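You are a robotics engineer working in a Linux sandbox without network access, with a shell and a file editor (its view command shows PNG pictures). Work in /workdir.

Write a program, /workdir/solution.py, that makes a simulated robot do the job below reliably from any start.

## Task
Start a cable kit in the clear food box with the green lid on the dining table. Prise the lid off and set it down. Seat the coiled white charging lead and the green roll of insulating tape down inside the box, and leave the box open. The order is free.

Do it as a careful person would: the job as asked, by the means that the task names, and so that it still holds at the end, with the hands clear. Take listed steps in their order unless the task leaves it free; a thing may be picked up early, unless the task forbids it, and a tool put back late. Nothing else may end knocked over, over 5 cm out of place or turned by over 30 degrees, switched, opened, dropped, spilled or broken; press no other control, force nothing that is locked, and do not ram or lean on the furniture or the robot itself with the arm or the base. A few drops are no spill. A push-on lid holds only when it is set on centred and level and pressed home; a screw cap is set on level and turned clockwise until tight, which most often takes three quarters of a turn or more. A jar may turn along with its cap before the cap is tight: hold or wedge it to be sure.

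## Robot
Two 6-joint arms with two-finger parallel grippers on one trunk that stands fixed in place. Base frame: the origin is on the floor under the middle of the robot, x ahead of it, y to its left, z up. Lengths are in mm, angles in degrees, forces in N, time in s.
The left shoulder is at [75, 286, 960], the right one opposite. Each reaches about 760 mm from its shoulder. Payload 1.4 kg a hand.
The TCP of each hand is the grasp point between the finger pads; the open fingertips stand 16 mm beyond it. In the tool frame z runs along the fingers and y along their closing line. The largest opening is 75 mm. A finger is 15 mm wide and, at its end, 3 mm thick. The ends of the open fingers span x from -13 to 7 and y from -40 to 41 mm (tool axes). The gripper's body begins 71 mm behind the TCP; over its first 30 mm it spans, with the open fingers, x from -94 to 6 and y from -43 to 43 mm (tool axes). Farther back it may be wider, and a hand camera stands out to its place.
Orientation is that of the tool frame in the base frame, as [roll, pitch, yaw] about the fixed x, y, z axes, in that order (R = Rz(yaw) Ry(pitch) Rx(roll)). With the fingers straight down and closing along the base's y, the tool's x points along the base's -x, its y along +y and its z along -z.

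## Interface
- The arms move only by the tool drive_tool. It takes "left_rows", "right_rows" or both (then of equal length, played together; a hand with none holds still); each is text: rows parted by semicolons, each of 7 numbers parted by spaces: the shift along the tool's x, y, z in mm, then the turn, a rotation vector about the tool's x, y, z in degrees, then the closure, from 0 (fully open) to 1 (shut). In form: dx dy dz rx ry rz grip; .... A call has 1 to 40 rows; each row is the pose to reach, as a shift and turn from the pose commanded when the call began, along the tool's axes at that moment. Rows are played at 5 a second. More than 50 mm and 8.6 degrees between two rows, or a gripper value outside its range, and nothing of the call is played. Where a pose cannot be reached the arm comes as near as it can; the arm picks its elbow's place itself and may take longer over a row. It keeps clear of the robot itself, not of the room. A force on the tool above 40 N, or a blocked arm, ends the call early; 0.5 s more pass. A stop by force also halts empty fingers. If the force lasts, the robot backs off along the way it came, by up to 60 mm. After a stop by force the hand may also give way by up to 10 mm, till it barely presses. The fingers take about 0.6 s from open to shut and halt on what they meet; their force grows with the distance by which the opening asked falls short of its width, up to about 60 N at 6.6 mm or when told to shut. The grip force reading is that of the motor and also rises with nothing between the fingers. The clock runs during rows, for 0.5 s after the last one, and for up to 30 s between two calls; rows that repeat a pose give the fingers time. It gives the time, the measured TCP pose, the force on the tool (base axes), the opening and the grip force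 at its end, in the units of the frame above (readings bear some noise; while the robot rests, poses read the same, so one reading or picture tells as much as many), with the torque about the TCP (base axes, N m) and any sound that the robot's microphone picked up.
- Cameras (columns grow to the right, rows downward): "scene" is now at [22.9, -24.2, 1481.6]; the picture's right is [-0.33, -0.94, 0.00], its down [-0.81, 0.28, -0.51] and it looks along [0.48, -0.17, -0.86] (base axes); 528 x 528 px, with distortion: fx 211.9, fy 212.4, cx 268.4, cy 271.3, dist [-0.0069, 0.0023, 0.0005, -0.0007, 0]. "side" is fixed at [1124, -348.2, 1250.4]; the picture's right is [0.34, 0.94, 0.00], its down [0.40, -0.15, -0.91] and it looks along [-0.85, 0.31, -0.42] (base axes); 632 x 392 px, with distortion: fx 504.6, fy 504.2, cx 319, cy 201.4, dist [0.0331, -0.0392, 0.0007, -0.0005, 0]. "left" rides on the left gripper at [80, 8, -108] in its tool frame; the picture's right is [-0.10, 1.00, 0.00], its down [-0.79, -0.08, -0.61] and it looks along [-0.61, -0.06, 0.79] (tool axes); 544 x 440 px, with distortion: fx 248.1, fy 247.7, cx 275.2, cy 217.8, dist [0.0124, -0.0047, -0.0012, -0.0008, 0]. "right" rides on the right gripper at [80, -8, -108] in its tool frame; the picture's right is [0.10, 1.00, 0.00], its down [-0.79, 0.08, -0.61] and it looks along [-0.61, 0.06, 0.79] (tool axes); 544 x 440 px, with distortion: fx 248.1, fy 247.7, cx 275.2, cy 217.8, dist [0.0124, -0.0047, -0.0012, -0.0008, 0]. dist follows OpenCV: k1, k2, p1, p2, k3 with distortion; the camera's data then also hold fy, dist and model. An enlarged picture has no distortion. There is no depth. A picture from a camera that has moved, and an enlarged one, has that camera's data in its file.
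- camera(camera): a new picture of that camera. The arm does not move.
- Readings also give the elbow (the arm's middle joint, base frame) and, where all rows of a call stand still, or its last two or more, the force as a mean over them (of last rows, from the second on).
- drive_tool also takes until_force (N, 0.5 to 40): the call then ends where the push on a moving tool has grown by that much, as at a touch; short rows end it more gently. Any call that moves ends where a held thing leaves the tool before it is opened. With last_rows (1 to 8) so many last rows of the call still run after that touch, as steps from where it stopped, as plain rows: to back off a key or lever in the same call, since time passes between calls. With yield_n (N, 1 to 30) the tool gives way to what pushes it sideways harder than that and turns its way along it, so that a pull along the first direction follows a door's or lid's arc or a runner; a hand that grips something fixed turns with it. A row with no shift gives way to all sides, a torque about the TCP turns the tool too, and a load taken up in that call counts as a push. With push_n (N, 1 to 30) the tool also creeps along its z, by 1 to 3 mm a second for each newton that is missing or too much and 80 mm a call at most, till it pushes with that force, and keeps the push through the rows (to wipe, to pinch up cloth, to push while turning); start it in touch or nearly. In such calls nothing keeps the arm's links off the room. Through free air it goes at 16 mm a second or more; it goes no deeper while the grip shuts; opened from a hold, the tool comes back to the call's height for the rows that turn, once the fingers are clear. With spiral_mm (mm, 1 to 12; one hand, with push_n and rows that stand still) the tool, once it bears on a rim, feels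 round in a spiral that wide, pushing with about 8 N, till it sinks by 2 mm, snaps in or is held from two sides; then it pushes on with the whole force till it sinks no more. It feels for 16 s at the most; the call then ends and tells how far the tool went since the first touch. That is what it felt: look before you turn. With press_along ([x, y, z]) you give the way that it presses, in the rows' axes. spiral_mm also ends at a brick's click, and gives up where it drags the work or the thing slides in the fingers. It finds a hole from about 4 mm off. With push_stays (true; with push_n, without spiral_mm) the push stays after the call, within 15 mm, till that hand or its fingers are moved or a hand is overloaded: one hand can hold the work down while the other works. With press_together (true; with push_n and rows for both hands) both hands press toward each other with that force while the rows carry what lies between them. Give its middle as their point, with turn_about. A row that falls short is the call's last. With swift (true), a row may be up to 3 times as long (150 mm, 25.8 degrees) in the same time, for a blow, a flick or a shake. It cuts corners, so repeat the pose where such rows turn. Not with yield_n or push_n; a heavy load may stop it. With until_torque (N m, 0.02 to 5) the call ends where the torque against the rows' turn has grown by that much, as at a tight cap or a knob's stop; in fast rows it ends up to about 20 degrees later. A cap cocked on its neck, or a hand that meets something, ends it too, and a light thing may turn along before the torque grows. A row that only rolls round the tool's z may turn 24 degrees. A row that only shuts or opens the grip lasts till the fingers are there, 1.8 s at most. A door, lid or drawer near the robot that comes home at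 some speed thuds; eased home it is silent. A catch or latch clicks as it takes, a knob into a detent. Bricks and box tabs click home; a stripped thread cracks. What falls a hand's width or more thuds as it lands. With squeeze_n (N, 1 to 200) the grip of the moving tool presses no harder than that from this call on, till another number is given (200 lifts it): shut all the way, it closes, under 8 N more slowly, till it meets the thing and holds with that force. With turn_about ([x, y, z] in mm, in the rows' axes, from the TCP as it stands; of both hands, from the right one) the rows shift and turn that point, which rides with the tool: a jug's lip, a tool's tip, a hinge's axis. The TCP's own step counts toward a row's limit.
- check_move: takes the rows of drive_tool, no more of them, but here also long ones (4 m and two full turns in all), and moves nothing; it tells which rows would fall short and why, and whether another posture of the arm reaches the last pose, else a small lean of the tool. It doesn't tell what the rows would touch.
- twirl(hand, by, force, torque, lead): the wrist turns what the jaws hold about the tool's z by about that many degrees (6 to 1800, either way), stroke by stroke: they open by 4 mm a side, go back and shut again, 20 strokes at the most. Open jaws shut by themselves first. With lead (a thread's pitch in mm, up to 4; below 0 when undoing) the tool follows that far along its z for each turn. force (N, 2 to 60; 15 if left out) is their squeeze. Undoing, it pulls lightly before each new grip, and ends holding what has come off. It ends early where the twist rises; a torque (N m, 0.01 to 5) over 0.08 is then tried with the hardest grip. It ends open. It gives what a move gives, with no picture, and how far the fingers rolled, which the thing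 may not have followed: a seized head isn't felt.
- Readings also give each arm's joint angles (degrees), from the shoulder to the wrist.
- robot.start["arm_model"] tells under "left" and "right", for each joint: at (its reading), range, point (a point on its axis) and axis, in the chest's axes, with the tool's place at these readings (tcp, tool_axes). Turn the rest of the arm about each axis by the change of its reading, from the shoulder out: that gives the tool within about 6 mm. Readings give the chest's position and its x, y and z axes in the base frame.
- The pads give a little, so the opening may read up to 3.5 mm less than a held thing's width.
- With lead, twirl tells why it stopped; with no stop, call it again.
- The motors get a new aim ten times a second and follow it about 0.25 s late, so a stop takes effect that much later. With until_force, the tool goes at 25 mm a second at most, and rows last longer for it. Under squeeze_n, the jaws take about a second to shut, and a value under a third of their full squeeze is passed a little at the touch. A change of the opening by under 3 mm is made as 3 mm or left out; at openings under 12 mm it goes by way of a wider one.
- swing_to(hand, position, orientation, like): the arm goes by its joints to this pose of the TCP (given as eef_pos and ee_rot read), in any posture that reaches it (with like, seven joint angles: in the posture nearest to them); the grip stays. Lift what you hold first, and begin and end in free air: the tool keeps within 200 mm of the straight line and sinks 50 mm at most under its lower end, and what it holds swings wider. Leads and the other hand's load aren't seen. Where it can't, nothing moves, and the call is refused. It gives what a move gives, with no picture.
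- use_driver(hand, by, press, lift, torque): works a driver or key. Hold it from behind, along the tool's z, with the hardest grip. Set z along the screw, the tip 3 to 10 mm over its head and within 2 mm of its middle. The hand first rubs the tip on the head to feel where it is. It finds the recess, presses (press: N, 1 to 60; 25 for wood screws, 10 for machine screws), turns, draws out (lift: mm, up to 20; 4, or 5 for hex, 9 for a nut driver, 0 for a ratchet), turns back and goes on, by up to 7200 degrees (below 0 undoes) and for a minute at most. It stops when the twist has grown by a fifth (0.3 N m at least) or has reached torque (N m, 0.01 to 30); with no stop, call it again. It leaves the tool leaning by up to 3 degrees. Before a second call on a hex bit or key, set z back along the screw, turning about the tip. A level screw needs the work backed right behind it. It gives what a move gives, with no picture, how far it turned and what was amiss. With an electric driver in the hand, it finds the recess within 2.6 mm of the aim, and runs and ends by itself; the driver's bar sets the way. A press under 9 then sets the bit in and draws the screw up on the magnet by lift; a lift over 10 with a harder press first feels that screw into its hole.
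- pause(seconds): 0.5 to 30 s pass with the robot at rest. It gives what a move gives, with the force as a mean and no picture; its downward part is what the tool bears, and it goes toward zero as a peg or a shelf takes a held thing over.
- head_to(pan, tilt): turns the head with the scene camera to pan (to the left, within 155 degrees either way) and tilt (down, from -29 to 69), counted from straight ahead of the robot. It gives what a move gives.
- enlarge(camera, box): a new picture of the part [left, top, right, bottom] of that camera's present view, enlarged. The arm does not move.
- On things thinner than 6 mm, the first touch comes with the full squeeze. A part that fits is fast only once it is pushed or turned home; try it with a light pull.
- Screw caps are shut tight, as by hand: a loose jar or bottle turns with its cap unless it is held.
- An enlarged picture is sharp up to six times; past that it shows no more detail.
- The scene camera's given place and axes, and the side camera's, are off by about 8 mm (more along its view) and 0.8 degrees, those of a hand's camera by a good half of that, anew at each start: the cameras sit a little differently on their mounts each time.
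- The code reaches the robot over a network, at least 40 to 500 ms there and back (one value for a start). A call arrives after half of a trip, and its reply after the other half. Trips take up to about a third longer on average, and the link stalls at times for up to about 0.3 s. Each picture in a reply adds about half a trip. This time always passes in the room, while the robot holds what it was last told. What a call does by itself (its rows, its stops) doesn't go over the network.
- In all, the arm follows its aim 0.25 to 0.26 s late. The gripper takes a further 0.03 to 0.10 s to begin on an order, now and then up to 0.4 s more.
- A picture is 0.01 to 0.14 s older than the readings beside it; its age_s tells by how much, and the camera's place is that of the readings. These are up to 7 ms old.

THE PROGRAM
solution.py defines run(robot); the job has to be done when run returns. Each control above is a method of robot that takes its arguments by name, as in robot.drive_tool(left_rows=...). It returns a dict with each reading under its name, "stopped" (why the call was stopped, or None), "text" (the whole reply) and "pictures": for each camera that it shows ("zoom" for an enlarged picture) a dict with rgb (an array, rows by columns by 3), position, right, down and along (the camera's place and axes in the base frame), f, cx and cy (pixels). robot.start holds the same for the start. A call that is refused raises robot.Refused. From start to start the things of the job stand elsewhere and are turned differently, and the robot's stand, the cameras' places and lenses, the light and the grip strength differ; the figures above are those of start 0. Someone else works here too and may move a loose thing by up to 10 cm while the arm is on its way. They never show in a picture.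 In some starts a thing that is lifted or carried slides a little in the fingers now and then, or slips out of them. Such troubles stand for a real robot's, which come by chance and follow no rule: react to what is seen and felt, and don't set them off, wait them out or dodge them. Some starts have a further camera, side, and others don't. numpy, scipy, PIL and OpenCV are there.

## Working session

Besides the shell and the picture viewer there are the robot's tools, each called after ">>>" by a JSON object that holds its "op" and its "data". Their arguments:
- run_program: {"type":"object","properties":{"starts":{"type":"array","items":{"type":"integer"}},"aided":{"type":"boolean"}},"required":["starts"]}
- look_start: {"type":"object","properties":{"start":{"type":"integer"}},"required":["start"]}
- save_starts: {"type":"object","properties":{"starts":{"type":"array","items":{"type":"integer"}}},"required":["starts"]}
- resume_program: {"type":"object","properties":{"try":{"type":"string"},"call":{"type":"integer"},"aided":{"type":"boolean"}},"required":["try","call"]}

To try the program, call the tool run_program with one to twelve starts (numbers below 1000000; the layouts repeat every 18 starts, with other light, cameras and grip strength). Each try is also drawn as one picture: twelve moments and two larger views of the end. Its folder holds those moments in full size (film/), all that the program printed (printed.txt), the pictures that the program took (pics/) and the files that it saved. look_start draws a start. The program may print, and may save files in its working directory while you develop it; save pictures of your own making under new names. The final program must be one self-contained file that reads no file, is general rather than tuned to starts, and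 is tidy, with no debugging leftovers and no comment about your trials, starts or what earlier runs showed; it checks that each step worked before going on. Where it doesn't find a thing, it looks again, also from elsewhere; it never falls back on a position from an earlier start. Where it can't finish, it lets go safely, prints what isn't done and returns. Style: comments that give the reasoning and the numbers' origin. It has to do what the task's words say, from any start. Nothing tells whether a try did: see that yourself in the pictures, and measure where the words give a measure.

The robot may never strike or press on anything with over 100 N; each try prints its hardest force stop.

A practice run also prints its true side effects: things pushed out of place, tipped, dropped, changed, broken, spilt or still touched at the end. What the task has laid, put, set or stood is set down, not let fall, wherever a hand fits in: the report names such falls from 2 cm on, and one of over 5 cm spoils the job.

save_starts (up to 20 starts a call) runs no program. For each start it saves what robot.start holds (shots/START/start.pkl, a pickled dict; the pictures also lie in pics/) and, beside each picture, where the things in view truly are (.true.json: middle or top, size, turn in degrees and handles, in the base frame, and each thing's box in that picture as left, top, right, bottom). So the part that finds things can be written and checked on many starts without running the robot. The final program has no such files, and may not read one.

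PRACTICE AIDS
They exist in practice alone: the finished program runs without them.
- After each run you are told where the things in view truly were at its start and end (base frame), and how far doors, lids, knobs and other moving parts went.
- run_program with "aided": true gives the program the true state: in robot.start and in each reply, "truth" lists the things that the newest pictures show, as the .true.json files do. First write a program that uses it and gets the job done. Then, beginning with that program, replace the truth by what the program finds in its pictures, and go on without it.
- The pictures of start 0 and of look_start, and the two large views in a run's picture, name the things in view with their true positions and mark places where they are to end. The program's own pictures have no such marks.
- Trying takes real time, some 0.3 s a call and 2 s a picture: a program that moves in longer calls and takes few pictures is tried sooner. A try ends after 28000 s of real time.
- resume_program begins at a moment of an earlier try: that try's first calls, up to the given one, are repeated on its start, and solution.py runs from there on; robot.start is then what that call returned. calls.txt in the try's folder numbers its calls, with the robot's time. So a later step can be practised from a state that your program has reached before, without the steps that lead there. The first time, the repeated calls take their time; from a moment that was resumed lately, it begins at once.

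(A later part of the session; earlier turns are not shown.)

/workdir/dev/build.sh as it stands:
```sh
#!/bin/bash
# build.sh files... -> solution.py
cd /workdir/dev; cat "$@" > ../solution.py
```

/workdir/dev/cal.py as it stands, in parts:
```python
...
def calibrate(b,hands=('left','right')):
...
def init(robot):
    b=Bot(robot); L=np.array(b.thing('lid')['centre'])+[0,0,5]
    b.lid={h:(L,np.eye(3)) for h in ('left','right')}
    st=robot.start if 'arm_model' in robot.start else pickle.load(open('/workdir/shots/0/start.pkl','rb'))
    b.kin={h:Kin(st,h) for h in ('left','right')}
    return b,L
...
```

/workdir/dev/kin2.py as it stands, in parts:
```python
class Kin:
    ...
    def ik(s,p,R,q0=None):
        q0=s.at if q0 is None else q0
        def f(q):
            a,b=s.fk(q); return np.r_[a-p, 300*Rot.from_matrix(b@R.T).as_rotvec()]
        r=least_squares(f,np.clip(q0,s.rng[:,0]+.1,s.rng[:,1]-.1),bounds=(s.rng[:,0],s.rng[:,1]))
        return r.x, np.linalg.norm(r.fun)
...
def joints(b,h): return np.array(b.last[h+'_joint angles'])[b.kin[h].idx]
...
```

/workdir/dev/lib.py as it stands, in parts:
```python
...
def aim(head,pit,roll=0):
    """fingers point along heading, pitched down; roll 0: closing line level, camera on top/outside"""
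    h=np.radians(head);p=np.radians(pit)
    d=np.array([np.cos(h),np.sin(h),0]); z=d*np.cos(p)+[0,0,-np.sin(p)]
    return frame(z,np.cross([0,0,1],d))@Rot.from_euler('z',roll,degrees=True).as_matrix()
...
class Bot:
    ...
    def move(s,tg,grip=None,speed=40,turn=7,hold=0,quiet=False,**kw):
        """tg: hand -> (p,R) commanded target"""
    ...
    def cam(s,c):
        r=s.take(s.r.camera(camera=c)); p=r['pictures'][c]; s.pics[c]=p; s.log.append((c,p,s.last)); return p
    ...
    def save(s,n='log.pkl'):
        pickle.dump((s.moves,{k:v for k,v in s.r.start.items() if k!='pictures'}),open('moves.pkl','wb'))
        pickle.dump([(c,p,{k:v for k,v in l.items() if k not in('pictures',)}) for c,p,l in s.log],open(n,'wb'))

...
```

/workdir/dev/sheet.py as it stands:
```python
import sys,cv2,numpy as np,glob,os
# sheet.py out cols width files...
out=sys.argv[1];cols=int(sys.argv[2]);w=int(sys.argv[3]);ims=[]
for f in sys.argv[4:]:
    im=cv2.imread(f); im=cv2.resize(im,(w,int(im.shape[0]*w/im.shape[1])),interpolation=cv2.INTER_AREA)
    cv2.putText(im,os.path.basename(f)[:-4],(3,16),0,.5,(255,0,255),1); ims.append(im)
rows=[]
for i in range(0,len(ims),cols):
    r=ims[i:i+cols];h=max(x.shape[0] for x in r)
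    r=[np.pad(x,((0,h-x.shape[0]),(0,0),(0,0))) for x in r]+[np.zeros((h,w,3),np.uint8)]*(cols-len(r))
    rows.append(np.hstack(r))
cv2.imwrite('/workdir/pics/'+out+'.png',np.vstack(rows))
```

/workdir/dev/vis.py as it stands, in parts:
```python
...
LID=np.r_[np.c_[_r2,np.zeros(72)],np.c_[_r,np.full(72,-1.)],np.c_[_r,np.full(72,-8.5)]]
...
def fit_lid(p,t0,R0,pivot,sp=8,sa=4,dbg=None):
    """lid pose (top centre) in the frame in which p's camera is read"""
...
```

View /workdir/start0/pics/000_side.png

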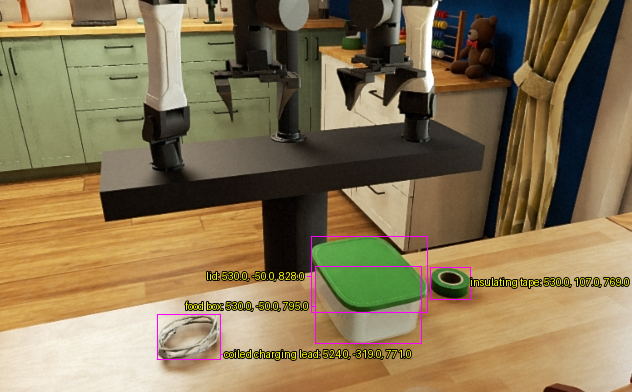

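View /workdir/start0/pics/000_scene.png

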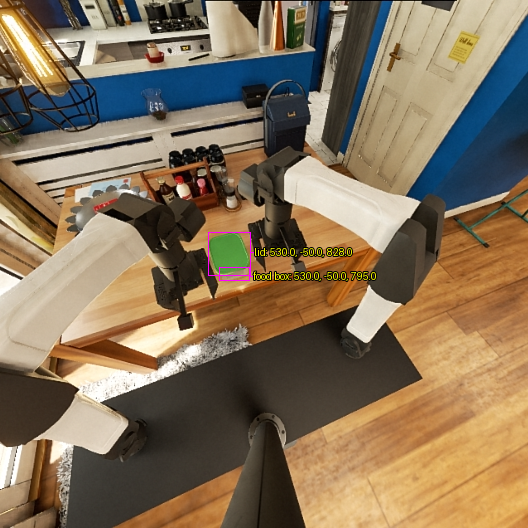

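```bash
cd /workdir; cat > dev/lay.py <<'E'
import pickle, json, glob
import numpy as np
def lay(i):
    th={}
    for f in glob.glob(f'/workdir/shots/{i}/pics/*.true.json'):
        for t in json.load(open(f))['things']:
            c=t.get('centre')
            if c is None: continue
            if t['name']=='lid' and c[0]>780: continue
            th[t['name']]=t
    return th
if __name__=='__main__':
  for i in range(18):
    th=lay(i); s=pickle.load(open(f'/workdir/shots/{i}/start.pkl','rb'))
    b=np.array(th['food box']['centre'])
    f=lambda n:(np.round(np.array(th[n]['centre'])-b)[:2].tolist(),th[n]['yaw']) if n in th else None
    print(i,b[:2],'tape',f('insulating tape'),'coil',f('coiled charging lead'),np.round(s['left_eef_pos']),np.round(s['right_eef_pos']),s['chest position'])
  for n,t in lay(0).items(): print(n,{k:v for k,v in t.items() if k!='box'})
E
python3 dev/lay.py
```

```text
0 [530. -50.] tape ([0.0, 157.0], -125.0) coil ([-6.0, -269.0], -144.0) [ 264.   66. 1021.] [ 296. -161. 1024.] [-0.0, -0.1, 960.1]
1 [530.   0.] tape ([33.0, 191.0], -39.0) coil ([59.0, -289.0], 52.0) [ 253.  101. 1021.] [ 303. -142. 1021.] [-0.0, 0.1, 960.0]
2 [480. -50.] tape ([88.0, 214.0], 135.0) coil ([114.0, -241.0], 135.0) [ 265.   66. 1022.] [ 303. -141. 1020.] [-0.1, 0.1, 960.1]
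3 [530. -50.] tape ([49.0, 126.0], 140.0) coil ([-59.0, -231.0], -86.0) [ 266.   65. 1021.] [ 295. -156. 1020.] [-0.1, -0.0, 960.0]
4 [530.  50.] tape ([-30.0, 202.0], -52.0) coil ([117.0, -281.0], -40.0) [ 287.  173. 1020.] [ 259.  -88. 1021.] [0.0, -0.3, 960.1]
5 [530.  50.] tape ([-25.0, 149.0], 36.0) coil ([-18.0, -132.0], 33.0) [ 301.  141. 1021.] [ 258.  -87. 1021.] [-0.1, 0.1, 960.0]
6 [530.  50.] tape ([-48.0, 137.0], -99.0) coil ([4.0, -151.0], 180.0) [ 287.  172. 1021.] [ 260.  -81. 1021.] [-0.2, -0.1, 960.0]
7 [480.  50.] tape ([21.0, 241.0], 7.0) coil ([60.0, -181.0], 87.0) [ 273.  192. 1020.] [ 263.  -70. 1020.] [-0.0, 0.1, 959.9]
8 [480. -50.] tape ([12.0, 189.0], -121.0) coil ([111.0, -157.0], -133.0) [ 258.   90. 1021.] [ 284. -176. 1021.] [-0.1, 0.1, 960.0]
9 [480.  50.] tape ([-62.0, 296.0], -42.0) coil ([134.0, -207.0], -96.0) [ 298.  151. 1021.] [ 262.  -75. 1021.] [-0.1, -0.1, 959.9]
10 [530.   0.] tape ([-76.0, 127.0], -132.0) coil ([-51.0, -248.0], -130.0) [ 257.   93. 1021.] [ 254. -102. 1020.] [-0.0, 0.1, 959.9]
11 [480.   0.] tape ([-95.0, 220.0], 174.0) coil ([-31.0, -195.0], 92.0) [ 247.  111. 1022.] [ 255.  -98. 1020.] [0.2, -0.1, 959.8]
12 [530. -50.] tape ([92.0, 156.0], 129.0) coil ([-85.0, -182.0], -52.0) [ 254.  102. 1020.] [ 288. -168. 1020.] [-0.1, 0.2, 959.8]
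13 [530. -50.] tape ([35.0, 221.0], -175.0) coil ([76.0, -129.0], -2.0) [ 251.  111. 1020.] [ 299. -148. 1020.] [-0.0, 0.1, 960.0]
14 [480.  50.] tape ([-88.0, 150.0], 81.0) coil ([65.0, -156.0], 52.0) [ 282.  180. 1020.] [ 264.  -67. 1021.] [-0.2, 0.0, 960.1]
15 [580. -50.] tape ([51.0, 142.0], 151.0) coil ([90.0, -206.0], -110.0) [ 260.   78. 1021.] [ 249. -109. 1021.] [0.0, 0.1, 960.1]
16 [580. -50.] tape ([89.0, 172.0], 103.0) coil ([11.0, -311.0], 162.0) [ 267.   61. 1021.] [ 276. -188. 1020.] [0.1, 0.0, 959.9]
17 [530.   0.] tape ([-7.0, 185.0], -114.0) coil ([169.0, -151.0], 129.0) [ 303.  138. 1021.] [ 253.  -99. 1020.] [-0.0, -0.0, 960.1]
food box {'name': 'food box', 'centre': [530.0, -50.0, 795.0], 'size': [176.0, 130.0, 69.0], 'yaw': 0.0, 'tilt': 0, 'foot_top_z': [760.0, 829.0]}
coiled charging lead {'name': 'coiled charging lead', 'centre': [524.0, -319.0, 771.0], 'size': [68.0, 65.0, 22.0], 'yaw': -144.0, 'tilt': 0, 'foot_top_z': [760.0, 782.0]}
insulating tape {'name': 'insulating tape', 'centre': [530.0, 107.0, 769.0], 'size': [62.0, 62.0, 19.0], 'yaw': -125.0, 'tilt': 0, 'foot_top_z': [760.0, 779.0]}
lid {'name': 'lid', 'centre': [530.0, -50.0, 828.0], 'size': [187.0, 138.0, 10.0], 'yaw': 0.0, 'tilt': 0, 'foot_top_z': [823.0, 833.0]}
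```

View /workdir/runs/011_start1/film.png

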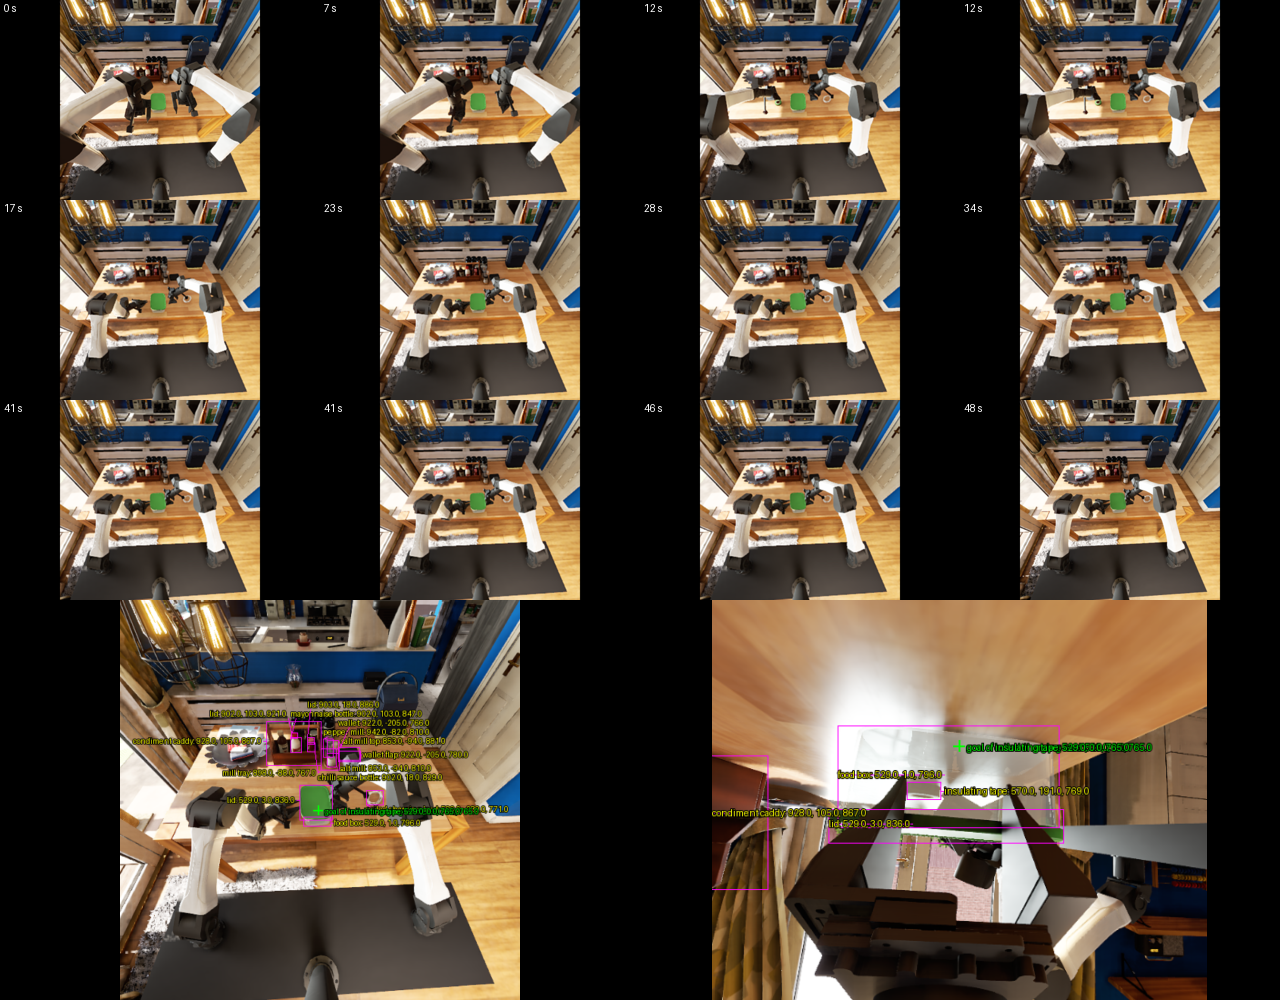

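```bash
cd /workdir; python3 dev/sheet.py a 2 632 runs/011_start1/pics/033_zoom.png runs/011_start1/pics/044_zoom.png runs/011_start1/pics/042_left.png runs/011_start1/pics/043_zoom.png
```

```text
(no output)
```

View /workdir/pics/a.png

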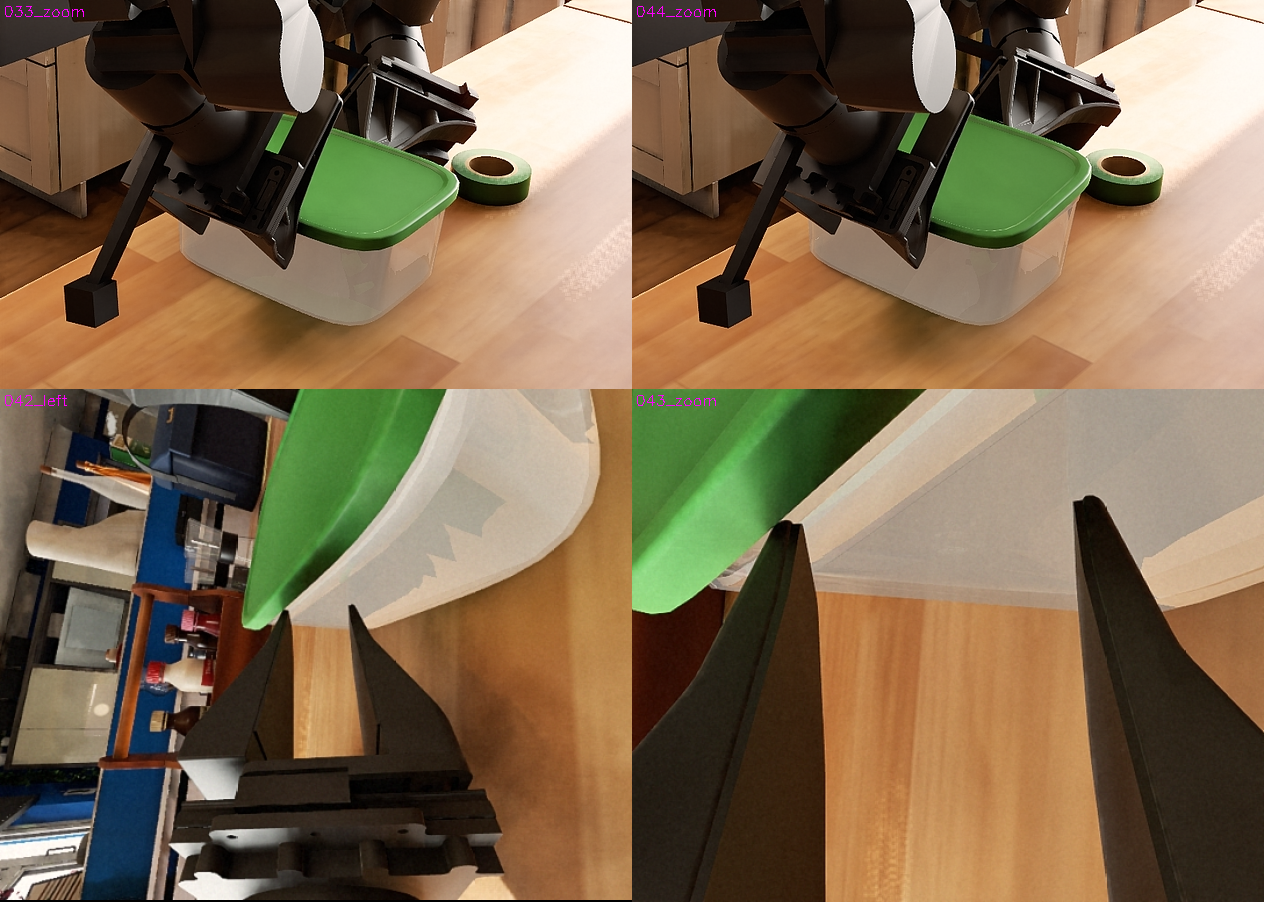

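```bash
cd /workdir; python3 - <<'E'
import pickle,numpy as np
np.set_printoptions(precision=2,suppress=True,linewidth=150)
s=pickle.load(open('shots/0/start.pkl','rb'))
for h in ('left','right'):
    m=s['arm_model'][h]
    for k,v in m.items(): print(h,k,np.array(v).tolist())
print(s['pictures']['scene'].keys(), s.keys())
E
cat > dev/e10.py <<'E'
def run(robot):
    b,L=init(robot)
    calibrate(b)
    rng=np.random.default_rng(1)
    b.move(dict(b.cmd),grip={'left':0,'right':0},hold=3,squeeze_n=200,quiet=True)
    prev={h:joints(b,h) for h in b.kin}
    for i in range(16):
        T={}
        for h,sg in (('left',1),('right',-1)):
            for _ in range(2000):
                p=np.array([L[0]+rng.uniform(-170,0),L[1]+sg*rng.uniform(95,260),rng.uniform(870,1000)])
                R=aim(-sg*rng.uniform(0,65),rng.uniform(15,85),-sg*rng.uniform(-20,100))
                c=p+R@[80,0,-108]; q=(LID+L-c)@R
                a=np.degrees(np.arctan2(-q[:,0],q[:,2])); s=np.degrees(np.arctan2(abs(q[:,1]),np.hypot(q[:,0],q[:,2])))
                if a.min()<-2 or a.max()>40 or s.max()>42 or c[2]<890: continue
                qq,e=b.kin[h].ik(p,R,prev[h])
                if e<.5 and (qq>b.kin[h].rng[:,0]+5).all() and (qq<b.kin[h].rng[:,1]-5).all(): break
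            else: print('none')
            T[h]=(p,R); prev[h]=qq
        b.move(T,hold=2,quiet=True)
        for h in T: b.cam(h)
    pickle.dump(b.mount,open('mount.pkl','wb'))
    b.save()
E
cd dev; ./build.sh lib.py vis.py kin2.py cal.py e10.py
```

```text
left at [43.23, 15.96, 0.0, 76.89, 86.91, 89.88, 43.0]
left range [[-148.0, 173.0], [-88.0, 118.0], [0.0, 0.0], [2.0, 175.0], [-88.0, 88.0], [2.0, 178.0], [-118.0, 118.0]]
left point [[60.0, 300.0, -40.9], [74.6, 286.3, 0.0], [74.6, 286.3, 0.0], [127.4, 236.6, 253.8], [307.9, 66.9, 301.6], [336.9, 39.7, 227.8], [308.2, 66.6, 192.3]]
left axis [[0.0, 0.0, -1.0], [0.685, 0.7286, 0.0], [0.0, 0.0, 0.0], [0.685, 0.7286, 0.0], [0.685, 0.7286, 0.0], [0.7286, -0.685, 0.0042], [-0.0017, 0.0044, 1.0]]
left slides [False, False, False, False, False, False, False]
left tcp [264.4, 66.2, 61.2]
left tool_axes [[-1.0, 0.0041, -0.0017], [0.0041, 1.0, -0.0044], [0.0017, -0.0044, -1.0]]
right at [26.54, 8.6, 0.0, 85.26, 85.11, 90.01, 26.37]
right range [[-148.0, 173.0], [-88.0, 118.0], [0.0, 0.0], [2.0, 175.0], [-88.0, 88.0], [2.0, 178.0], [-118.0, 118.0]]
right point [[60.0, -300.0, -40.9], [77.9, -291.0, 0.0], [77.9, -291.0, 0.0], [113.2, -273.4, 261.0], [335.5, -162.4, 304.4], [372.0, -144.1, 231.1], [337.3, -161.5, 195.1]]
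right axis [[0.0, 0.0, 1.0], [-0.4468, 0.8946, 0.0], [0.0, 0.0, 0.0], [-0.4468, 0.8946, 0.0], [-0.4468, 0.8946, 0.0], [-0.8945, -0.4468, -0.0179], [0.0161, 0.0078, -0.9998]]
right slides [False, False, False, False, False, False, False]
right tcp [295.4, -160.6, 63.4]
right tool_axes [[-0.9999, -0.0028, -0.0162], [-0.003, 1.0, 0.0077], [0.0161, 0.0078, -0.9998]]
dict_keys(['position', 'right', 'down', 'along', 'f', 'cx', 'cy', 'fy', 'dist', 'model', 'age_s', 'rgb']) dict_keys(['stopped', 'text', 'time', 'left_eef_pos', 'left_ee_rot', 'left_wrist_force', 'left_torque', 'left_finger_gap', 'left_grasp_force', 'left_joint angles', 'left_elbow', 'right_eef_pos', 'right_ee_rot', 'right_wrist_force', 'right_torque', 'right_finger_gap', 'right_grasp_force', 'right_joint angles', 'right_elbow', 'chest position', 'chest axes', 'head pan, tilt', 'pictures', 'arm_model'])
```

>>> {"op": "run_program", "data": {"starts": [2,5,16], "aided": true}}

```text
start 2: the program ran to its end; ended at 59 s after 54 calls; force stops 0; side effects: none; picture: runs/014_start2/film.png
truly, at the start (base frame, mm): food box middle [480.0, -50.0, 795.0], turned 0.0 degrees; coiled charging lead middle [594.0, -291.0, 771.0], turned 135.0 degrees; insulating tape middle [568.0, 164.0, 769.0], turned 135.0 degrees; lid middle [480.0, -50.0, 828.0], turned 0.0 degrees
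truly, at the end (base frame, mm): food box middle [480.0, -50.0, 795.0], turned 0.0 degrees; coiled charging lead middle [594.0, -291.0, 771.0], turned 135.0 degrees; insulating tape middle [568.0, 164.0, 769.0], turned 135.0 degrees; lid middle [480.0, -50.0, 828.0], turned 0.0 degrees
truly, parts that move: salt mill top turns from 0 (shut) to 360 (open) degrees: 0 at the start, 0 to 0 on the way, 0 at the end
mount left [-1.  -4.3 10.3] [ 0.2  0.2 -0.3  0.5  0.1 -0.7]
mount right [ 0.3  1.2 -0.3] [-0.4  0.   0.7  0.8 -0.3 -0.9]

start 5: the program ran to its end; ended at 69 s after 54 calls; force stops 0; side effects: none; picture: runs/014_start5/film.png
truly, at the start (base frame, mm): food box middle [530.0, 50.0, 795.0], turned 0.0 degrees; coiled charging lead middle [512.0, -82.0, 771.0], turned 33.0 degrees; insulating tape middle [505.0, 199.0, 769.0], turned 36.0 degrees; lid middle [530.0, 50.0, 828.0], turned 0.0 degrees
truly, at the end (base frame, mm): food box middle [530.0, 50.0, 795.0], turned 0.0 degrees; coiled charging lead middle [512.0, -82.0, 771.0], turned 33.0 degrees; insulating tape middle [505.0, 199.0, 769.0], turned 36.0 degrees; lid middle [530.0, 50.0, 828.0], turned 0.0 degrees
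truly, parts that move: salt mill top turns from 0 (shut) to 360 (open) degrees: 0 at the start, 0 to 0 on the way, 0 at the end
mount left [-6.5  2.5  6. ] [ 0.5  2.6 -0.6  0.2  0.1 -2.7]
mount right [-9.   0.3  3.9] [-0.4 -0.1  0.8  1.2 -0.4 -1.1]

start 16: the program ran to its end; ended at 61 s after 54 calls; force stops 0; side effects: none; picture: runs/014_start16/film.png
truly, at the start (base frame, mm): food box middle [580.0, -50.0, 795.0], turned 0.0 degrees; coiled charging lead middle [591.0, -361.0, 771.0], turned 162.0 degrees; food box top [580.0, -50.0, 764.0], turned 0.0 degrees; insulating tape middle [669.0, 122.0, 769.0], turned 103.0 degrees; lid middle [580.0, -50.0, 828.0], turned 0.0 degrees
truly, at the end (base frame, mm): food box middle [580.0, -50.0, 795.0], turned 0.0 degrees; coiled charging lead middle [591.0, -361.0, 771.0], turned 162.0 degrees; food box top [580.0, -50.0, 764.0], turned 0.0 degrees; insulating tape middle [669.0, 122.0, 769.0], turned 103.0 degrees; lid middle [580.0, -50.0, 828.0], turned 0.0 degrees
truly, parts that move: salt mill top turns from 0 (shut) to 360 (open) degrees: 0 at the start, 0 to 0 on the way, 0 at the end
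mount left [ 1.4 -1.1  0.2] [ 1.5 -0.8 -2.9  0.8  1.4 -0. ]
mount right [2.  1.  6.9] [-0.1 -1.2  0.5  0.2 -0.3  1.1]
```

```bash
cd /workdir/dev; cat > an1.py <<'E'
exec(open('lib.py').read());exec(open('vis.py').read());exec(open('kin2.py').read())
import sys
from lay import lay
D={}
for st in (2,5,16):
    run=f'/workdir/runs/014_start{st}'
    log=pickle.load(open(run+'/log.pkl','rb')); moves,start=pickle.load(open(run+'/moves.pkl','rb')); mount=pickle.load(open(run+'/mount.pkl','rb'))
    L=np.array(lay(st)['lid']['centre'])+[0,0,5]
    for h in ('left','right'):
        k=Kin(start,h); rows=[]; mv=[m for m in moves if m[0]==h][-16:]
        for i,(c,p,l) in enumerate([x for x in log if x[0]==h]):
            P=np.array(l[h+'_eef_pos']); R=Rot.from_euler('xyz',l[h+'_ee_rot'],degrees=True).as_matrix()
            p=dict(p); p['position']=p['position']+R@mount[h]
            t,Q,n,N,x=fit_lid(p,L,np.eye(3),P,sp=15,sa=6,dbg=f'/tmp/f_{st}_{h}_{i:02d}.png')
            q=np.array(l[h+'_joint angles'])[k.idx]
            # true hand pose
            Rt=Q.T@R; Pt=L+Q.T@(P-t)
            qt,e=k.ik(Pt,Rt,q); qr,_=k.ik(P,R,q); qc,_=k.ik(mv[i][1],mv[i][2],q)
            print(st,h[0],i,n,N,'dp',Pt-P,'dw',np.degrees(Rot.from_matrix(Rt@R.T).as_rotvec()),'q',q.round(),'dq',qt-qr,'cmd-q',qc-qr)
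            rows.append((q,P,R,Pt,Rt,n,N,qt-qr,qc-qr))
        D[st,h]=(rows,start)
pickle.dump(D,open('/tmp/an1.pkl','wb'))
E
python3 an1.py | head -66
```

```text
2 l 0 132 132 dp [-1.9  1.6 -5.4] dw [-0.2  3.6 -1. ] q [ -2.   7. 130.  12.  45. -19.] dq [-0.4  2.8 -3.1  5.1 -0.8 -1.7] cmd-q [-0.   0.9 -0.3  0.1 -0.4 -0.3]
2 l 1 121 152 dp [-4.1  8.9 -7.6] dw [ 0.8  3.6 -0.7] q [ 14.   2. 125.  21.  69. -31.] dq [-1.6  2.2 -2.   4.2 -1.2 -2.1] cmd-q [ 0.1 -0.6 -0.3  0.2  0.1 -0.3]
2 l 2 144 162 dp [-8.5  1.6 -4.9] dw [ 0.9  3.7 -0.9] q [ 12. -12. 121.  41.  84.  16.] dq [-0.   1.7 -1.3  3.5 -0.3 -0.8] cmd-q [ 0.2 -0.4 -0.7  0.3  0.7  0.7]
2 l 3 187 207 dp [-5.9 12.  -1.8] dw [ 2.1  3.7 -1. ] q [ 34.   4. 110.  46.  93.  60.] dq [-1.5  1.3 -1.9  4.7 -0.9 -2.2] cmd-q [-0.   0.1 -0.1  0.1  0.2  0.3]
2 l 4 164 165 dp [-2.4 14.6 -8. ] dw [ 3.   3.  -0.5] q [ 40.   4. 107.  36.  89. -17.] dq [-1.6  1.3 -1.   4.  -0.7 -2. ] cmd-q [ 0.2 -0.4 -0.2  0.1 -0.2 -0.3]
2 l 5 144 155 dp [ -1.1   7.9 -12.6] dw [ 2.   3.3 -0.9] q [ 29. -10. 138.  11.  71. -30.] dq [-1.6  2.9 -1.4  3.1 -1.5 -2.1] cmd-q [-0.3 -0.6  0.7 -0.9 -0.6 -0.1]
2 l 6 168 173 dp [ -4.9   7.8 -10.9] dw [ 2.6  3.2 -0.7] q [ 32.  -8. 132.  14.  88.  43.] dq [-0.8  1.7 -1.1  3.6 -0.5 -1.5] cmd-q [ 0.1  0.2 -0.4  0.3  0.1  0.3]
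2 l 7 120 136 dp [ -3.1  10.9 -10.9] dw [ 2.4  3.2 -0.3] q [ 32. -10. 134.  16.  85. -22.] dq [-1.6  1.8 -0.8  3.1 -0.9 -1.8] cmd-q [ 0.2 -0.5  0.7 -0.1 -0.3 -0.2]
2 l 8 138 139 dp [ -0.4   8.2 -15.8] dw [ 2.5  3.4 -1.2] q [ 29. -18. 151. -10.  81. -14.] dq [-2.   3.  -1.2  2.8 -2.3 -2.4] cmd-q [-0.1 -0.5  0.3 -0.3 -0.3  0.3]
2 l 9 148 169 dp [-7.1  8.3 -7.3] dw [ 2.9  3.  -0.2] q [ 37.   4.  99.  47. 103.   6.] dq [-0.2  1.2 -0.7  3.5  0.3 -0.6] cmd-q [ 0.2  0.5 -0.6  0.5  0.3  0.5]
2 l 10 137 143 dp [ -0.4   9.6 -14.7] dw [ 2.6  3.1 -0.9] q [ 35. -13. 146.  -2.  80. -18.] dq [-2.   2.8 -1.1  2.7 -1.8 -2.3] cmd-q [-0.1 -0.3  0.6 -0.8 -0.7 -0.5]
2 l 11 129 129 dp [ -1.5   5.4 -12.2] dw [ 1.1  3.7 -1.3] q [ 14. -19. 148.   4.  70. -13.] dq [-1.6  3.6 -1.8  2.9 -1.8 -2.4] cmd-q [-0.1 -0.2  0.4  0.2 -0.3  0.5]
2 l 12 150 158 dp [-3.9  6.7 -6.4] dw [ 1.   3.9 -1.1] q [ 12.   4. 104.  35.  73. -37.] dq [-1.1  2.4 -3.   5.2 -1.1 -2. ] cmd-q [-0.2  0.6 -0.8  0.7  0.3 -0.2]
2 l 13 156 195 dp [-8.6  6.5 -3.3] dw [2.6 3.2 0. ] q [31.  7. 99. 51. 94. 34.] dq [ 0.1  1.4 -1.7  4.4  0.6 -0.1] cmd-q [ 0.1  0.1  0.2 -0.1  0.   0.2]
2 l 14 194 213 dp [-10.    6.   -0.9] dw [ 2.4  3.2 -0. ] q [26. 31. 65. 65. 85. 14.] dq [ 0.2  1.5 -2.7  5.1  0.8 -0.1] cmd-q [-0.3  0.8 -0.4  0.3 -0.4 -0.5]
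2 l 15 199 200 dp [-3.1 11.4 -9.1] dw [ 2.8  3.  -0.2] q [ 32.   6. 102.  36.  71. -37.] dq [-1.   1.6 -1.6  4.5 -0.  -1.5] cmd-q [ 0.2 -0.7  0.6 -0.6 -0.3 -0.5]
2 r 0 114 140 dp [-1.7  4.  -3.8] dw [-1.1  3.4  0.5] q [-18.  -5. 125.  42.  28. -33.] dq [ 1.6  1.4 -1.6  2.5  2.3  0.8] cmd-q [-0.2  0.2  0.4 -0.9 -0.6  0.5]
2 r 1 149 204 dp [-1.1  3.  -6.4] dw [-1.4  4.1  1.5] q [ -9.  -2. 142.  14.  48.  44.] dq [ 1.4  3.  -3.4  5.1  1.8 -1.2] cmd-q [ 0.1  0.6  0.1  0.3  0.4 -0.1]
2 r 2 148 184 dp [-3.2 -7.8 -7.9] dw [-2.3  5.2  3.2] q [-10.  -5. 148.  -4.  61.   9.] dq [-0.7  3.8 -5.5  9.2  0.2 -5.8] cmd-q [-0.1 -0.6  0.4 -0.5  0.4 -0.2]
2 r 3 100 122 dp [-7.3  8.3 -1.7] dw [-0.4  4.2  1.3] q [-20.  -7. 125.  47.  55. -13.] dq [ 2.4  1.4 -1.6  3.6  2.   0.7] cmd-q [-0.2  0.5 -0.6  0.3 -0.8 -0.3]
2 r 4 127 165 dp [  0.3  -6.2 -13.4] dw [-2.9  4.   0.7] q [  1. -18. 142.  21.  49. -60.] dq [ 0.   4.4 -2.9  4.3  2.1 -2.8] cmd-q [ 0.  -0.   0.4 -0.6 -0.4 -0.1]
2 r 5 143 201 dp [-7.4 -4.3 -4.9] dw [-2.9  4.   1. ] q [  7.  15. 103.  43.  66.  -0.] dq [ 0.5  2.4 -3.   5.4  2.1 -1.2] cmd-q [ 0.1  1.  -1.   0.8  0.3  0.3]
2 r 6 104 130 dp [-3.3  0.5 -5.2] dw [-1.7  4.5  1.8] q [ -9.  -2. 128.  38.  55. -46.] dq [ 1.3  3.6 -3.5  4.7  2.1 -1.2] cmd-q [-0.3 -0.5  0.2  0.  -0.5 -0.3]
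2 r 7 134 170 dp [ -2.6   0.7 -11.2] dw [-2.4  4.7  1.3] q [ -5. -16. 144.  15.  57.  26.] dq [ 1.4  3.8 -3.   4.5  2.3 -1.7] cmd-q [ 0.3 -0.5  0.5 -0.6  0.3  0.3]
2 r 8 136 141 dp [-3.9  2.6 -7.1] dw [-1.8  3.9  0.6] q [ -7.   5. 119.  37.  47. -48.] dq [ 1.4  2.3 -2.2  3.4  2.4  0.2] cmd-q [ 0.   0.6 -0.4  0.1 -0.2  0.1]
2 r 9 96 146 dp [-3.5 -0.1 -5.5] dw [-0.8  4.1  1.7] q [-22.  -5. 140.  22.  41. -38.] dq [ 0.9  3.1 -3.3  5.5  1.9 -2.3] cmd-q [-0.3 -0.5  0.4 -0.5 -0.6  0.3]
2 r 10 141 188 dp [-6.1 -3.7 -8.7] dw [-3.7  4.7  1.5] q [  8. -16. 132.  32.  79.  22.] dq [ 1.1  3.6 -2.9  4.8  2.4 -1.9] cmd-q [ 0.   0.5 -0.5  0.2  0.1  0. ]
2 r 11 135 174 dp [ -3.3  -9.7 -12.8] dw [-4.6  4.4  0.8] q [ 17.  -4. 124.  21.  79.  -8.] dq [-0.1  3.6 -3.1  5.5  2.  -2.5] cmd-q [ 0.2  0.5 -0.3 -0.3 -0.4 -0.4]
2 r 12 141 198 dp [-5.3 -0.9 -7.5] dw [-3.   4.8  2.3] q [  1. -12. 135.  29.  73.  27.] dq [ 1.4  3.9 -3.5  5.1  2.2 -2.1] cmd-q [-0.3 -0.4  0.7 -0.2 -0.4  0.3]
2 r 13 152 158 dp [  3.4   1.  -17.6] dw [-2.6  4.2  0.7] q [  0. -26. 153.   1.  51.  53.] dq [ 1.2  5.  -2.3  2.8  2.  -2.1] cmd-q [-0.1 -0.2  0.4 -0.7 -0.6  0.4]
2 r 14 136 140 dp [-3.1  5.2 -9.8] dw [-2.   4.   1.4] q [ -5. -22. 134.  36.  52.  38.] dq [ 2.4  3.  -1.8  2.8  2.5 -0.3] cmd-q [-0.2  0.3 -0.6  0.4  0.  -0.4]
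2 r 15 167 172 dp [-6.   2.9 -6.1] dw [-1.6  4.4  1.6] q [ -3. -12. 123.  52.  70.  37.] dq [ 1.7  3.1 -2.   3.4  1.7 -0.4] cmd-q [ 0.2  0.5 -0.7  0.5  0.3  0.1]
5 l 0 134 134 dp [-2.1  3.5 10.3] dw [-5.1  0.9  0.8] q [-17.  23. 107.  35.  39. -41.] dq [-2.2  1.1 -2.1  3.8 -4.8 -0.5] cmd-q [-0.2  0.5 -0.5  0.4 -0.5 -0.3]
5 l 1 134 146 dp [-5.5  5.2  5.4] dw [-4.7  1.6  1. ] q [ -5.  12. 112.  32.  60. -50.] dq [-2.9  0.3 -1.   2.8 -4.9 -0. ] cmd-q [ 0.4 -0.6  0.3 -0.2  0.3 -0. ]
5 l 2 152 165 dp [-6.2 -4.3  1.6] dw [-5.2 -0.   1.1] q [ -9.   0. 111.  44.  74.  -3.] dq [-2.1 -1.   1.5 -0.1 -5.   1.4] cmd-q [-0.1 -0.8 -0.3  0.2  0.3  0.4]
5 l 3 158 189 dp [-7.5  4.4  7.2] dw [-4.2  1.7  1.8] q [ 14.   5. 109.  47.  86.  41.] dq [-2.7 -1.5  0.7  1.6 -4.5  0.6] cmd-q [-0.1  0.7 -0.6  0.2  0.2  0.3]
5 l 4 160 169 dp [-6.9  4.9 -1.3] dw [-3.6  2.8  0.9] q [ 20.   3. 108.  39.  79. -34.] dq [-2.5 -0.5  0.6  1.2 -4.5  0.8] cmd-q [ 0.3 -0.5  0.  -0.  -0.4 -0.4]
5 l 5 157 157 dp [-5.3  2.4  2.3] dw [-4.2  2.5 -0.1] q [  5.  -5. 132.  22.  56. -52.] dq [-2.8  0.7 -0.8  2.6 -5.2 -0.4] cmd-q [-0.4 -0.1  0.4 -0.5 -0.6 -0.8]
5 l 6 162 171 dp [-7.6  2.7  3.2] dw [-4.   1.5  0.2] q [  8.  -5. 129.  17.  73.  25.] dq [-2.5 -1.   1.   0.8 -4.6  0.9] cmd-q [ 0.3  0.2 -0.7  0.7  0.4  0.4]
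5 l 7 141 143 dp [-5.7  2.6  0.3] dw [-4.1  2.3 -0.2] q [  8.  -6. 131.  20.  70. -41.] dq [-3.   0.2 -0.4  2.1 -5.4 -0.2] cmd-q [-0.2 -0.3  0.3  0.1 -0.3 -0.4]
5 l 8 140 140 dp [-6.2  1.6 -0.3] dw [-3.9  2.1 -1.6] q [  1. -12. 145.  -3.  58. -32.] dq [-3.   0.6 -0.5  2.1 -6.1 -0.1] cmd-q [ 0.1 -0.3  0.6 -0.9  0.   0.6]
5 l 9 152 157 dp [-8.9  1.3 -1.8] dw [-3.9  1.8  0.7] q [ 17.   4. 100.  44.  93. -10.] dq [-1.8 -1.4  1.4  0.6 -4.2  1.3] cmd-q [ 0.1  0.4 -0.2  0.1  0.   0.3]
5 l 10 138 138 dp [-5.4  2.2  0.1] dw [-4.   2.7 -0.9] q [  8.  -9. 142.   6.  61. -38.] dq [-3.   0.7 -0.6  2.2 -5.8 -0.2] cmd-q [-0.3 -0.5  0.6 -0.3 -0.5 -0.4]
5 l 11 126 126 dp [-4.1  0.3  3.8] dw [-4.8  1.2 -0.8] q [-10.  -6. 136.  13.  53. -34.] dq [-2.7  1.  -1.2  2.5 -5.7 -0.4] cmd-q [-0.4  0.4 -0.3 -0.1 -0.6  0.5]
5 l 12 164 166 dp [-5.7  6.3  4.7] dw [-4.6  1.6  0.2] q [ -6.  15.  89.  44.  63. -51.] dq [-2.8  0.6 -1.8  3.2 -5.1  0. ] cmd-q [ 0.5  0.6 -0.5  0.3  0.6 -0. ]
5 l 13 176 192 dp [-9.  -0.3  1.6] dw [-4.   1.2  2. ] q [12. 10. 96. 51. 87. 17.] dq [-1.6 -1.8  2.2 -0.2 -3.7  2.1] cmd-q [ 0.3 -0.7  0.5  0.1  0.1  0.2]
5 l 14 198 216 dp [-8.2  1.8  5.1] dw [-3.8  1.7  2.2] q [12. 37. 56. 70. 81. -1.] dq [-1.6 -1.7  2.   0.3 -3.7  1.8] cmd-q [-0.1  0.7 -0.4  0.1 -0.4 -0.2]
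5 l 15 210 217 dp [-7.2  5.6  1.5] dw [-3.5  2.8  0.5] q [ 13.   9.  98.  44.  61. -54.] dq [-2.3 -0.2  0.1  2.  -4.4  0.3] cmd-q [ 0.1 -0.5 -0.   0.1 -0.3 -0.3]
5 r 0 122 141 dp [-3.7 -6.9 -4.4] dw [-1.8  4.8 -0.6] q [  3.  -2. 128.   8.  39.   2.] dq [-0.6  1.4 -3.3  8.1  1.2 -1.7] cmd-q [ 0.   0.7  0.3 -0.7 -0.2  0.1]
5 r 1 168 190 dp [-1.8 -7.3 -2.2] dw [-3.   4.5 -0.5] q [ 12.   7. 134.  -0.  60.  65.] dq [-0.4  0.6 -3.9  8.9  1.7 -1.3] cmd-q [ 0.1  0.6 -0.  -0.3  0.2  0.2]
5 r 2 148 178 dp [-1.9 -8.4 -9.9] dw [-1.7  4.2 -0.1] q [ 11.   6. 139. -11.  76.  25.] dq [-1.1  2.1 -2.9  5.6 -0.1 -1.3] cmd-q [-0.1 -0.5  0.3 -0.4  0.5 -0.2]
5 r 3 100 147 dp [-10.    1.6  -7.7] dw [-1.2  3.9 -2.1] q [  3.  -2. 123.  32.  63.  12.] dq [1.1 0.3 0.4 2.  2.3 2.7] cmd-q [-0.4 -0.3 -0.8  0.7 -0.5 -0.5]
5 r 4 109 160 dp [-13.6 -12.2  -9.8] dw [-3.   3.5 -2.9] q [ 21.  -4. 132.   4.  62. -41.] dq [ 0.4 -1.5  0.8  4.4  3.4  1.3] cmd-q [ 0.3  0.7 -0.  -0.1 -0.3 -0.4]
5 r 5 160 205 dp [-9.1 -4.3 -5.8] dw [-3.   2.4 -1.5] q [20. 30. 82. 44. 71. 12.] dq [ 0.7  0.3 -0.2  2.8  2.6  1.3] cmd-q [-0.3  0.8 -0.3  0.1  0.   0.3]
5 r 6 96 122 dp [-5.8 -4.4 -7.5] dw [-2.2  3.9 -1.2] q [ 11.   6. 120.  26.  62. -25.] dq [ 0.3  1.9 -1.8  3.7  1.9  0.8] cmd-q [-0.4 -0.4  0.  -0.1 -0.6 -0.2]
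5 r 7 160 179 dp [-3.6 -7.9 -7.2] dw [-2.7  3.9 -0.9] q [ 16.  -3. 134.   3.  72.  44.] dq [-0.4  1.2 -2.4  5.9  1.4 -0.7] cmd-q [ 0.3 -0.4  0.4 -0.7  0.4  0.6]
5 r 8 102 149 dp [-5.7 -5.4 -7.2] dw [-2.2  4.2 -1.2] q [ 10.  13. 111.  24.  54. -27.] dq [ 0.   1.6 -2.2  4.9  1.8  0.5] cmd-q [-0.2  0.6 -0.5  0.4 -0.4 -0.3]
5 r 9 89 143 dp [ -4.2  -4.  -10.1] dw [-1.4  4.4 -1.1] q [  3.  -1. 140.  -1.  54. -10.] dq [-0.   2.  -1.9  4.3  1.6  0.1] cmd-q [-0.5 -0.4  0.4 -0.6 -0.1  0.3]
5 r 10 81 232 dp [ 26.6  18.  -53. ] dw [ 0.3 -1.6 -5.4] q [ 25.   1. 118.  28.  88.  37.] dq [  2.1   9.4   3.3 -14.2   4.6   6. ] cmd-q [-0.1  0.8 -0.6  0.2  0.1  0. ]
5 r 11 149 199 dp [ -3.9  -9.3 -11.5] dw [-2.6  2.8 -1.9] q [ 30.  14. 104.  22.  87.   1.] dq [-0.2  1.4 -0.8  3.1  1.8  0.8] cmd-q [ 0.1  0.6 -0.1 -0.5 -0.3 -0.3]
5 r 12 76 268 dp [ 18.8  21.8 -49.3] dw [ 1.3 -1.2 -6.6] q [ 20.   3. 122.  23.  82.  43.] dq [  3.4   8.4   4.  -14.8   4.8   8.8] cmd-q [-0.2 -0.7  0.8 -0.2 -0.3  0.5]
5 r 13 157 178 dp [  2.2  -4.  -14.3] dw [-2.3  3.8 -1.5] q [ 22.  -7. 142. -14.  70.  67.] dq [-0.1  1.9 -1.7  4.1  1.6  0.2] cmd-q [ 0.1 -0.6  0.9 -1.2 -0.4  0.4]
5 r 14 131 196 dp [ -3.   -1.4 -10.9] dw [-2.6  3.4 -1.3] q [ 17.  -9. 127.  20.  65.  58.] dq [ 0.9  1.5 -1.2  3.4  2.5  0.7] cmd-q [ 0.  -0.2 -0.4  0.5  0.  -0.1]
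5 r 15 161 248 dp [-5.2 -3.3 -6. ] dw [-2.8  2.9 -1.1] q [ 17.   1. 112.  45.  76.  57.] dq [ 0.7  1.4 -1.4  3.4  2.3  1.1] cmd-q [ 0.1  0.4 -0.3  0.2  0.4  0.1]
16 l 0 130 130 dp [-3.3  2.  -0.5] dw [ 0.7 -0.1 -1.3] q [ -1.  26. 104.  18.  45. -19.] dq [-0.2 -0.  -0.4  2.  -0.2 -2.3] cmd-q [-0.1  0.9 -1.1  0.2 -0.5 -0.3]
16 l 1 120 151 dp [-2.7  6.5 -1.4] dw [ 1.1  0.5 -1.9] q [ 11.  23. 100.  27.  67. -34.] dq [-0.7  0.3 -0.7  2.3 -0.4 -3. ] cmd-q [ 0.  -0.8 -0.4  0.2  0.1 -0.6]
```

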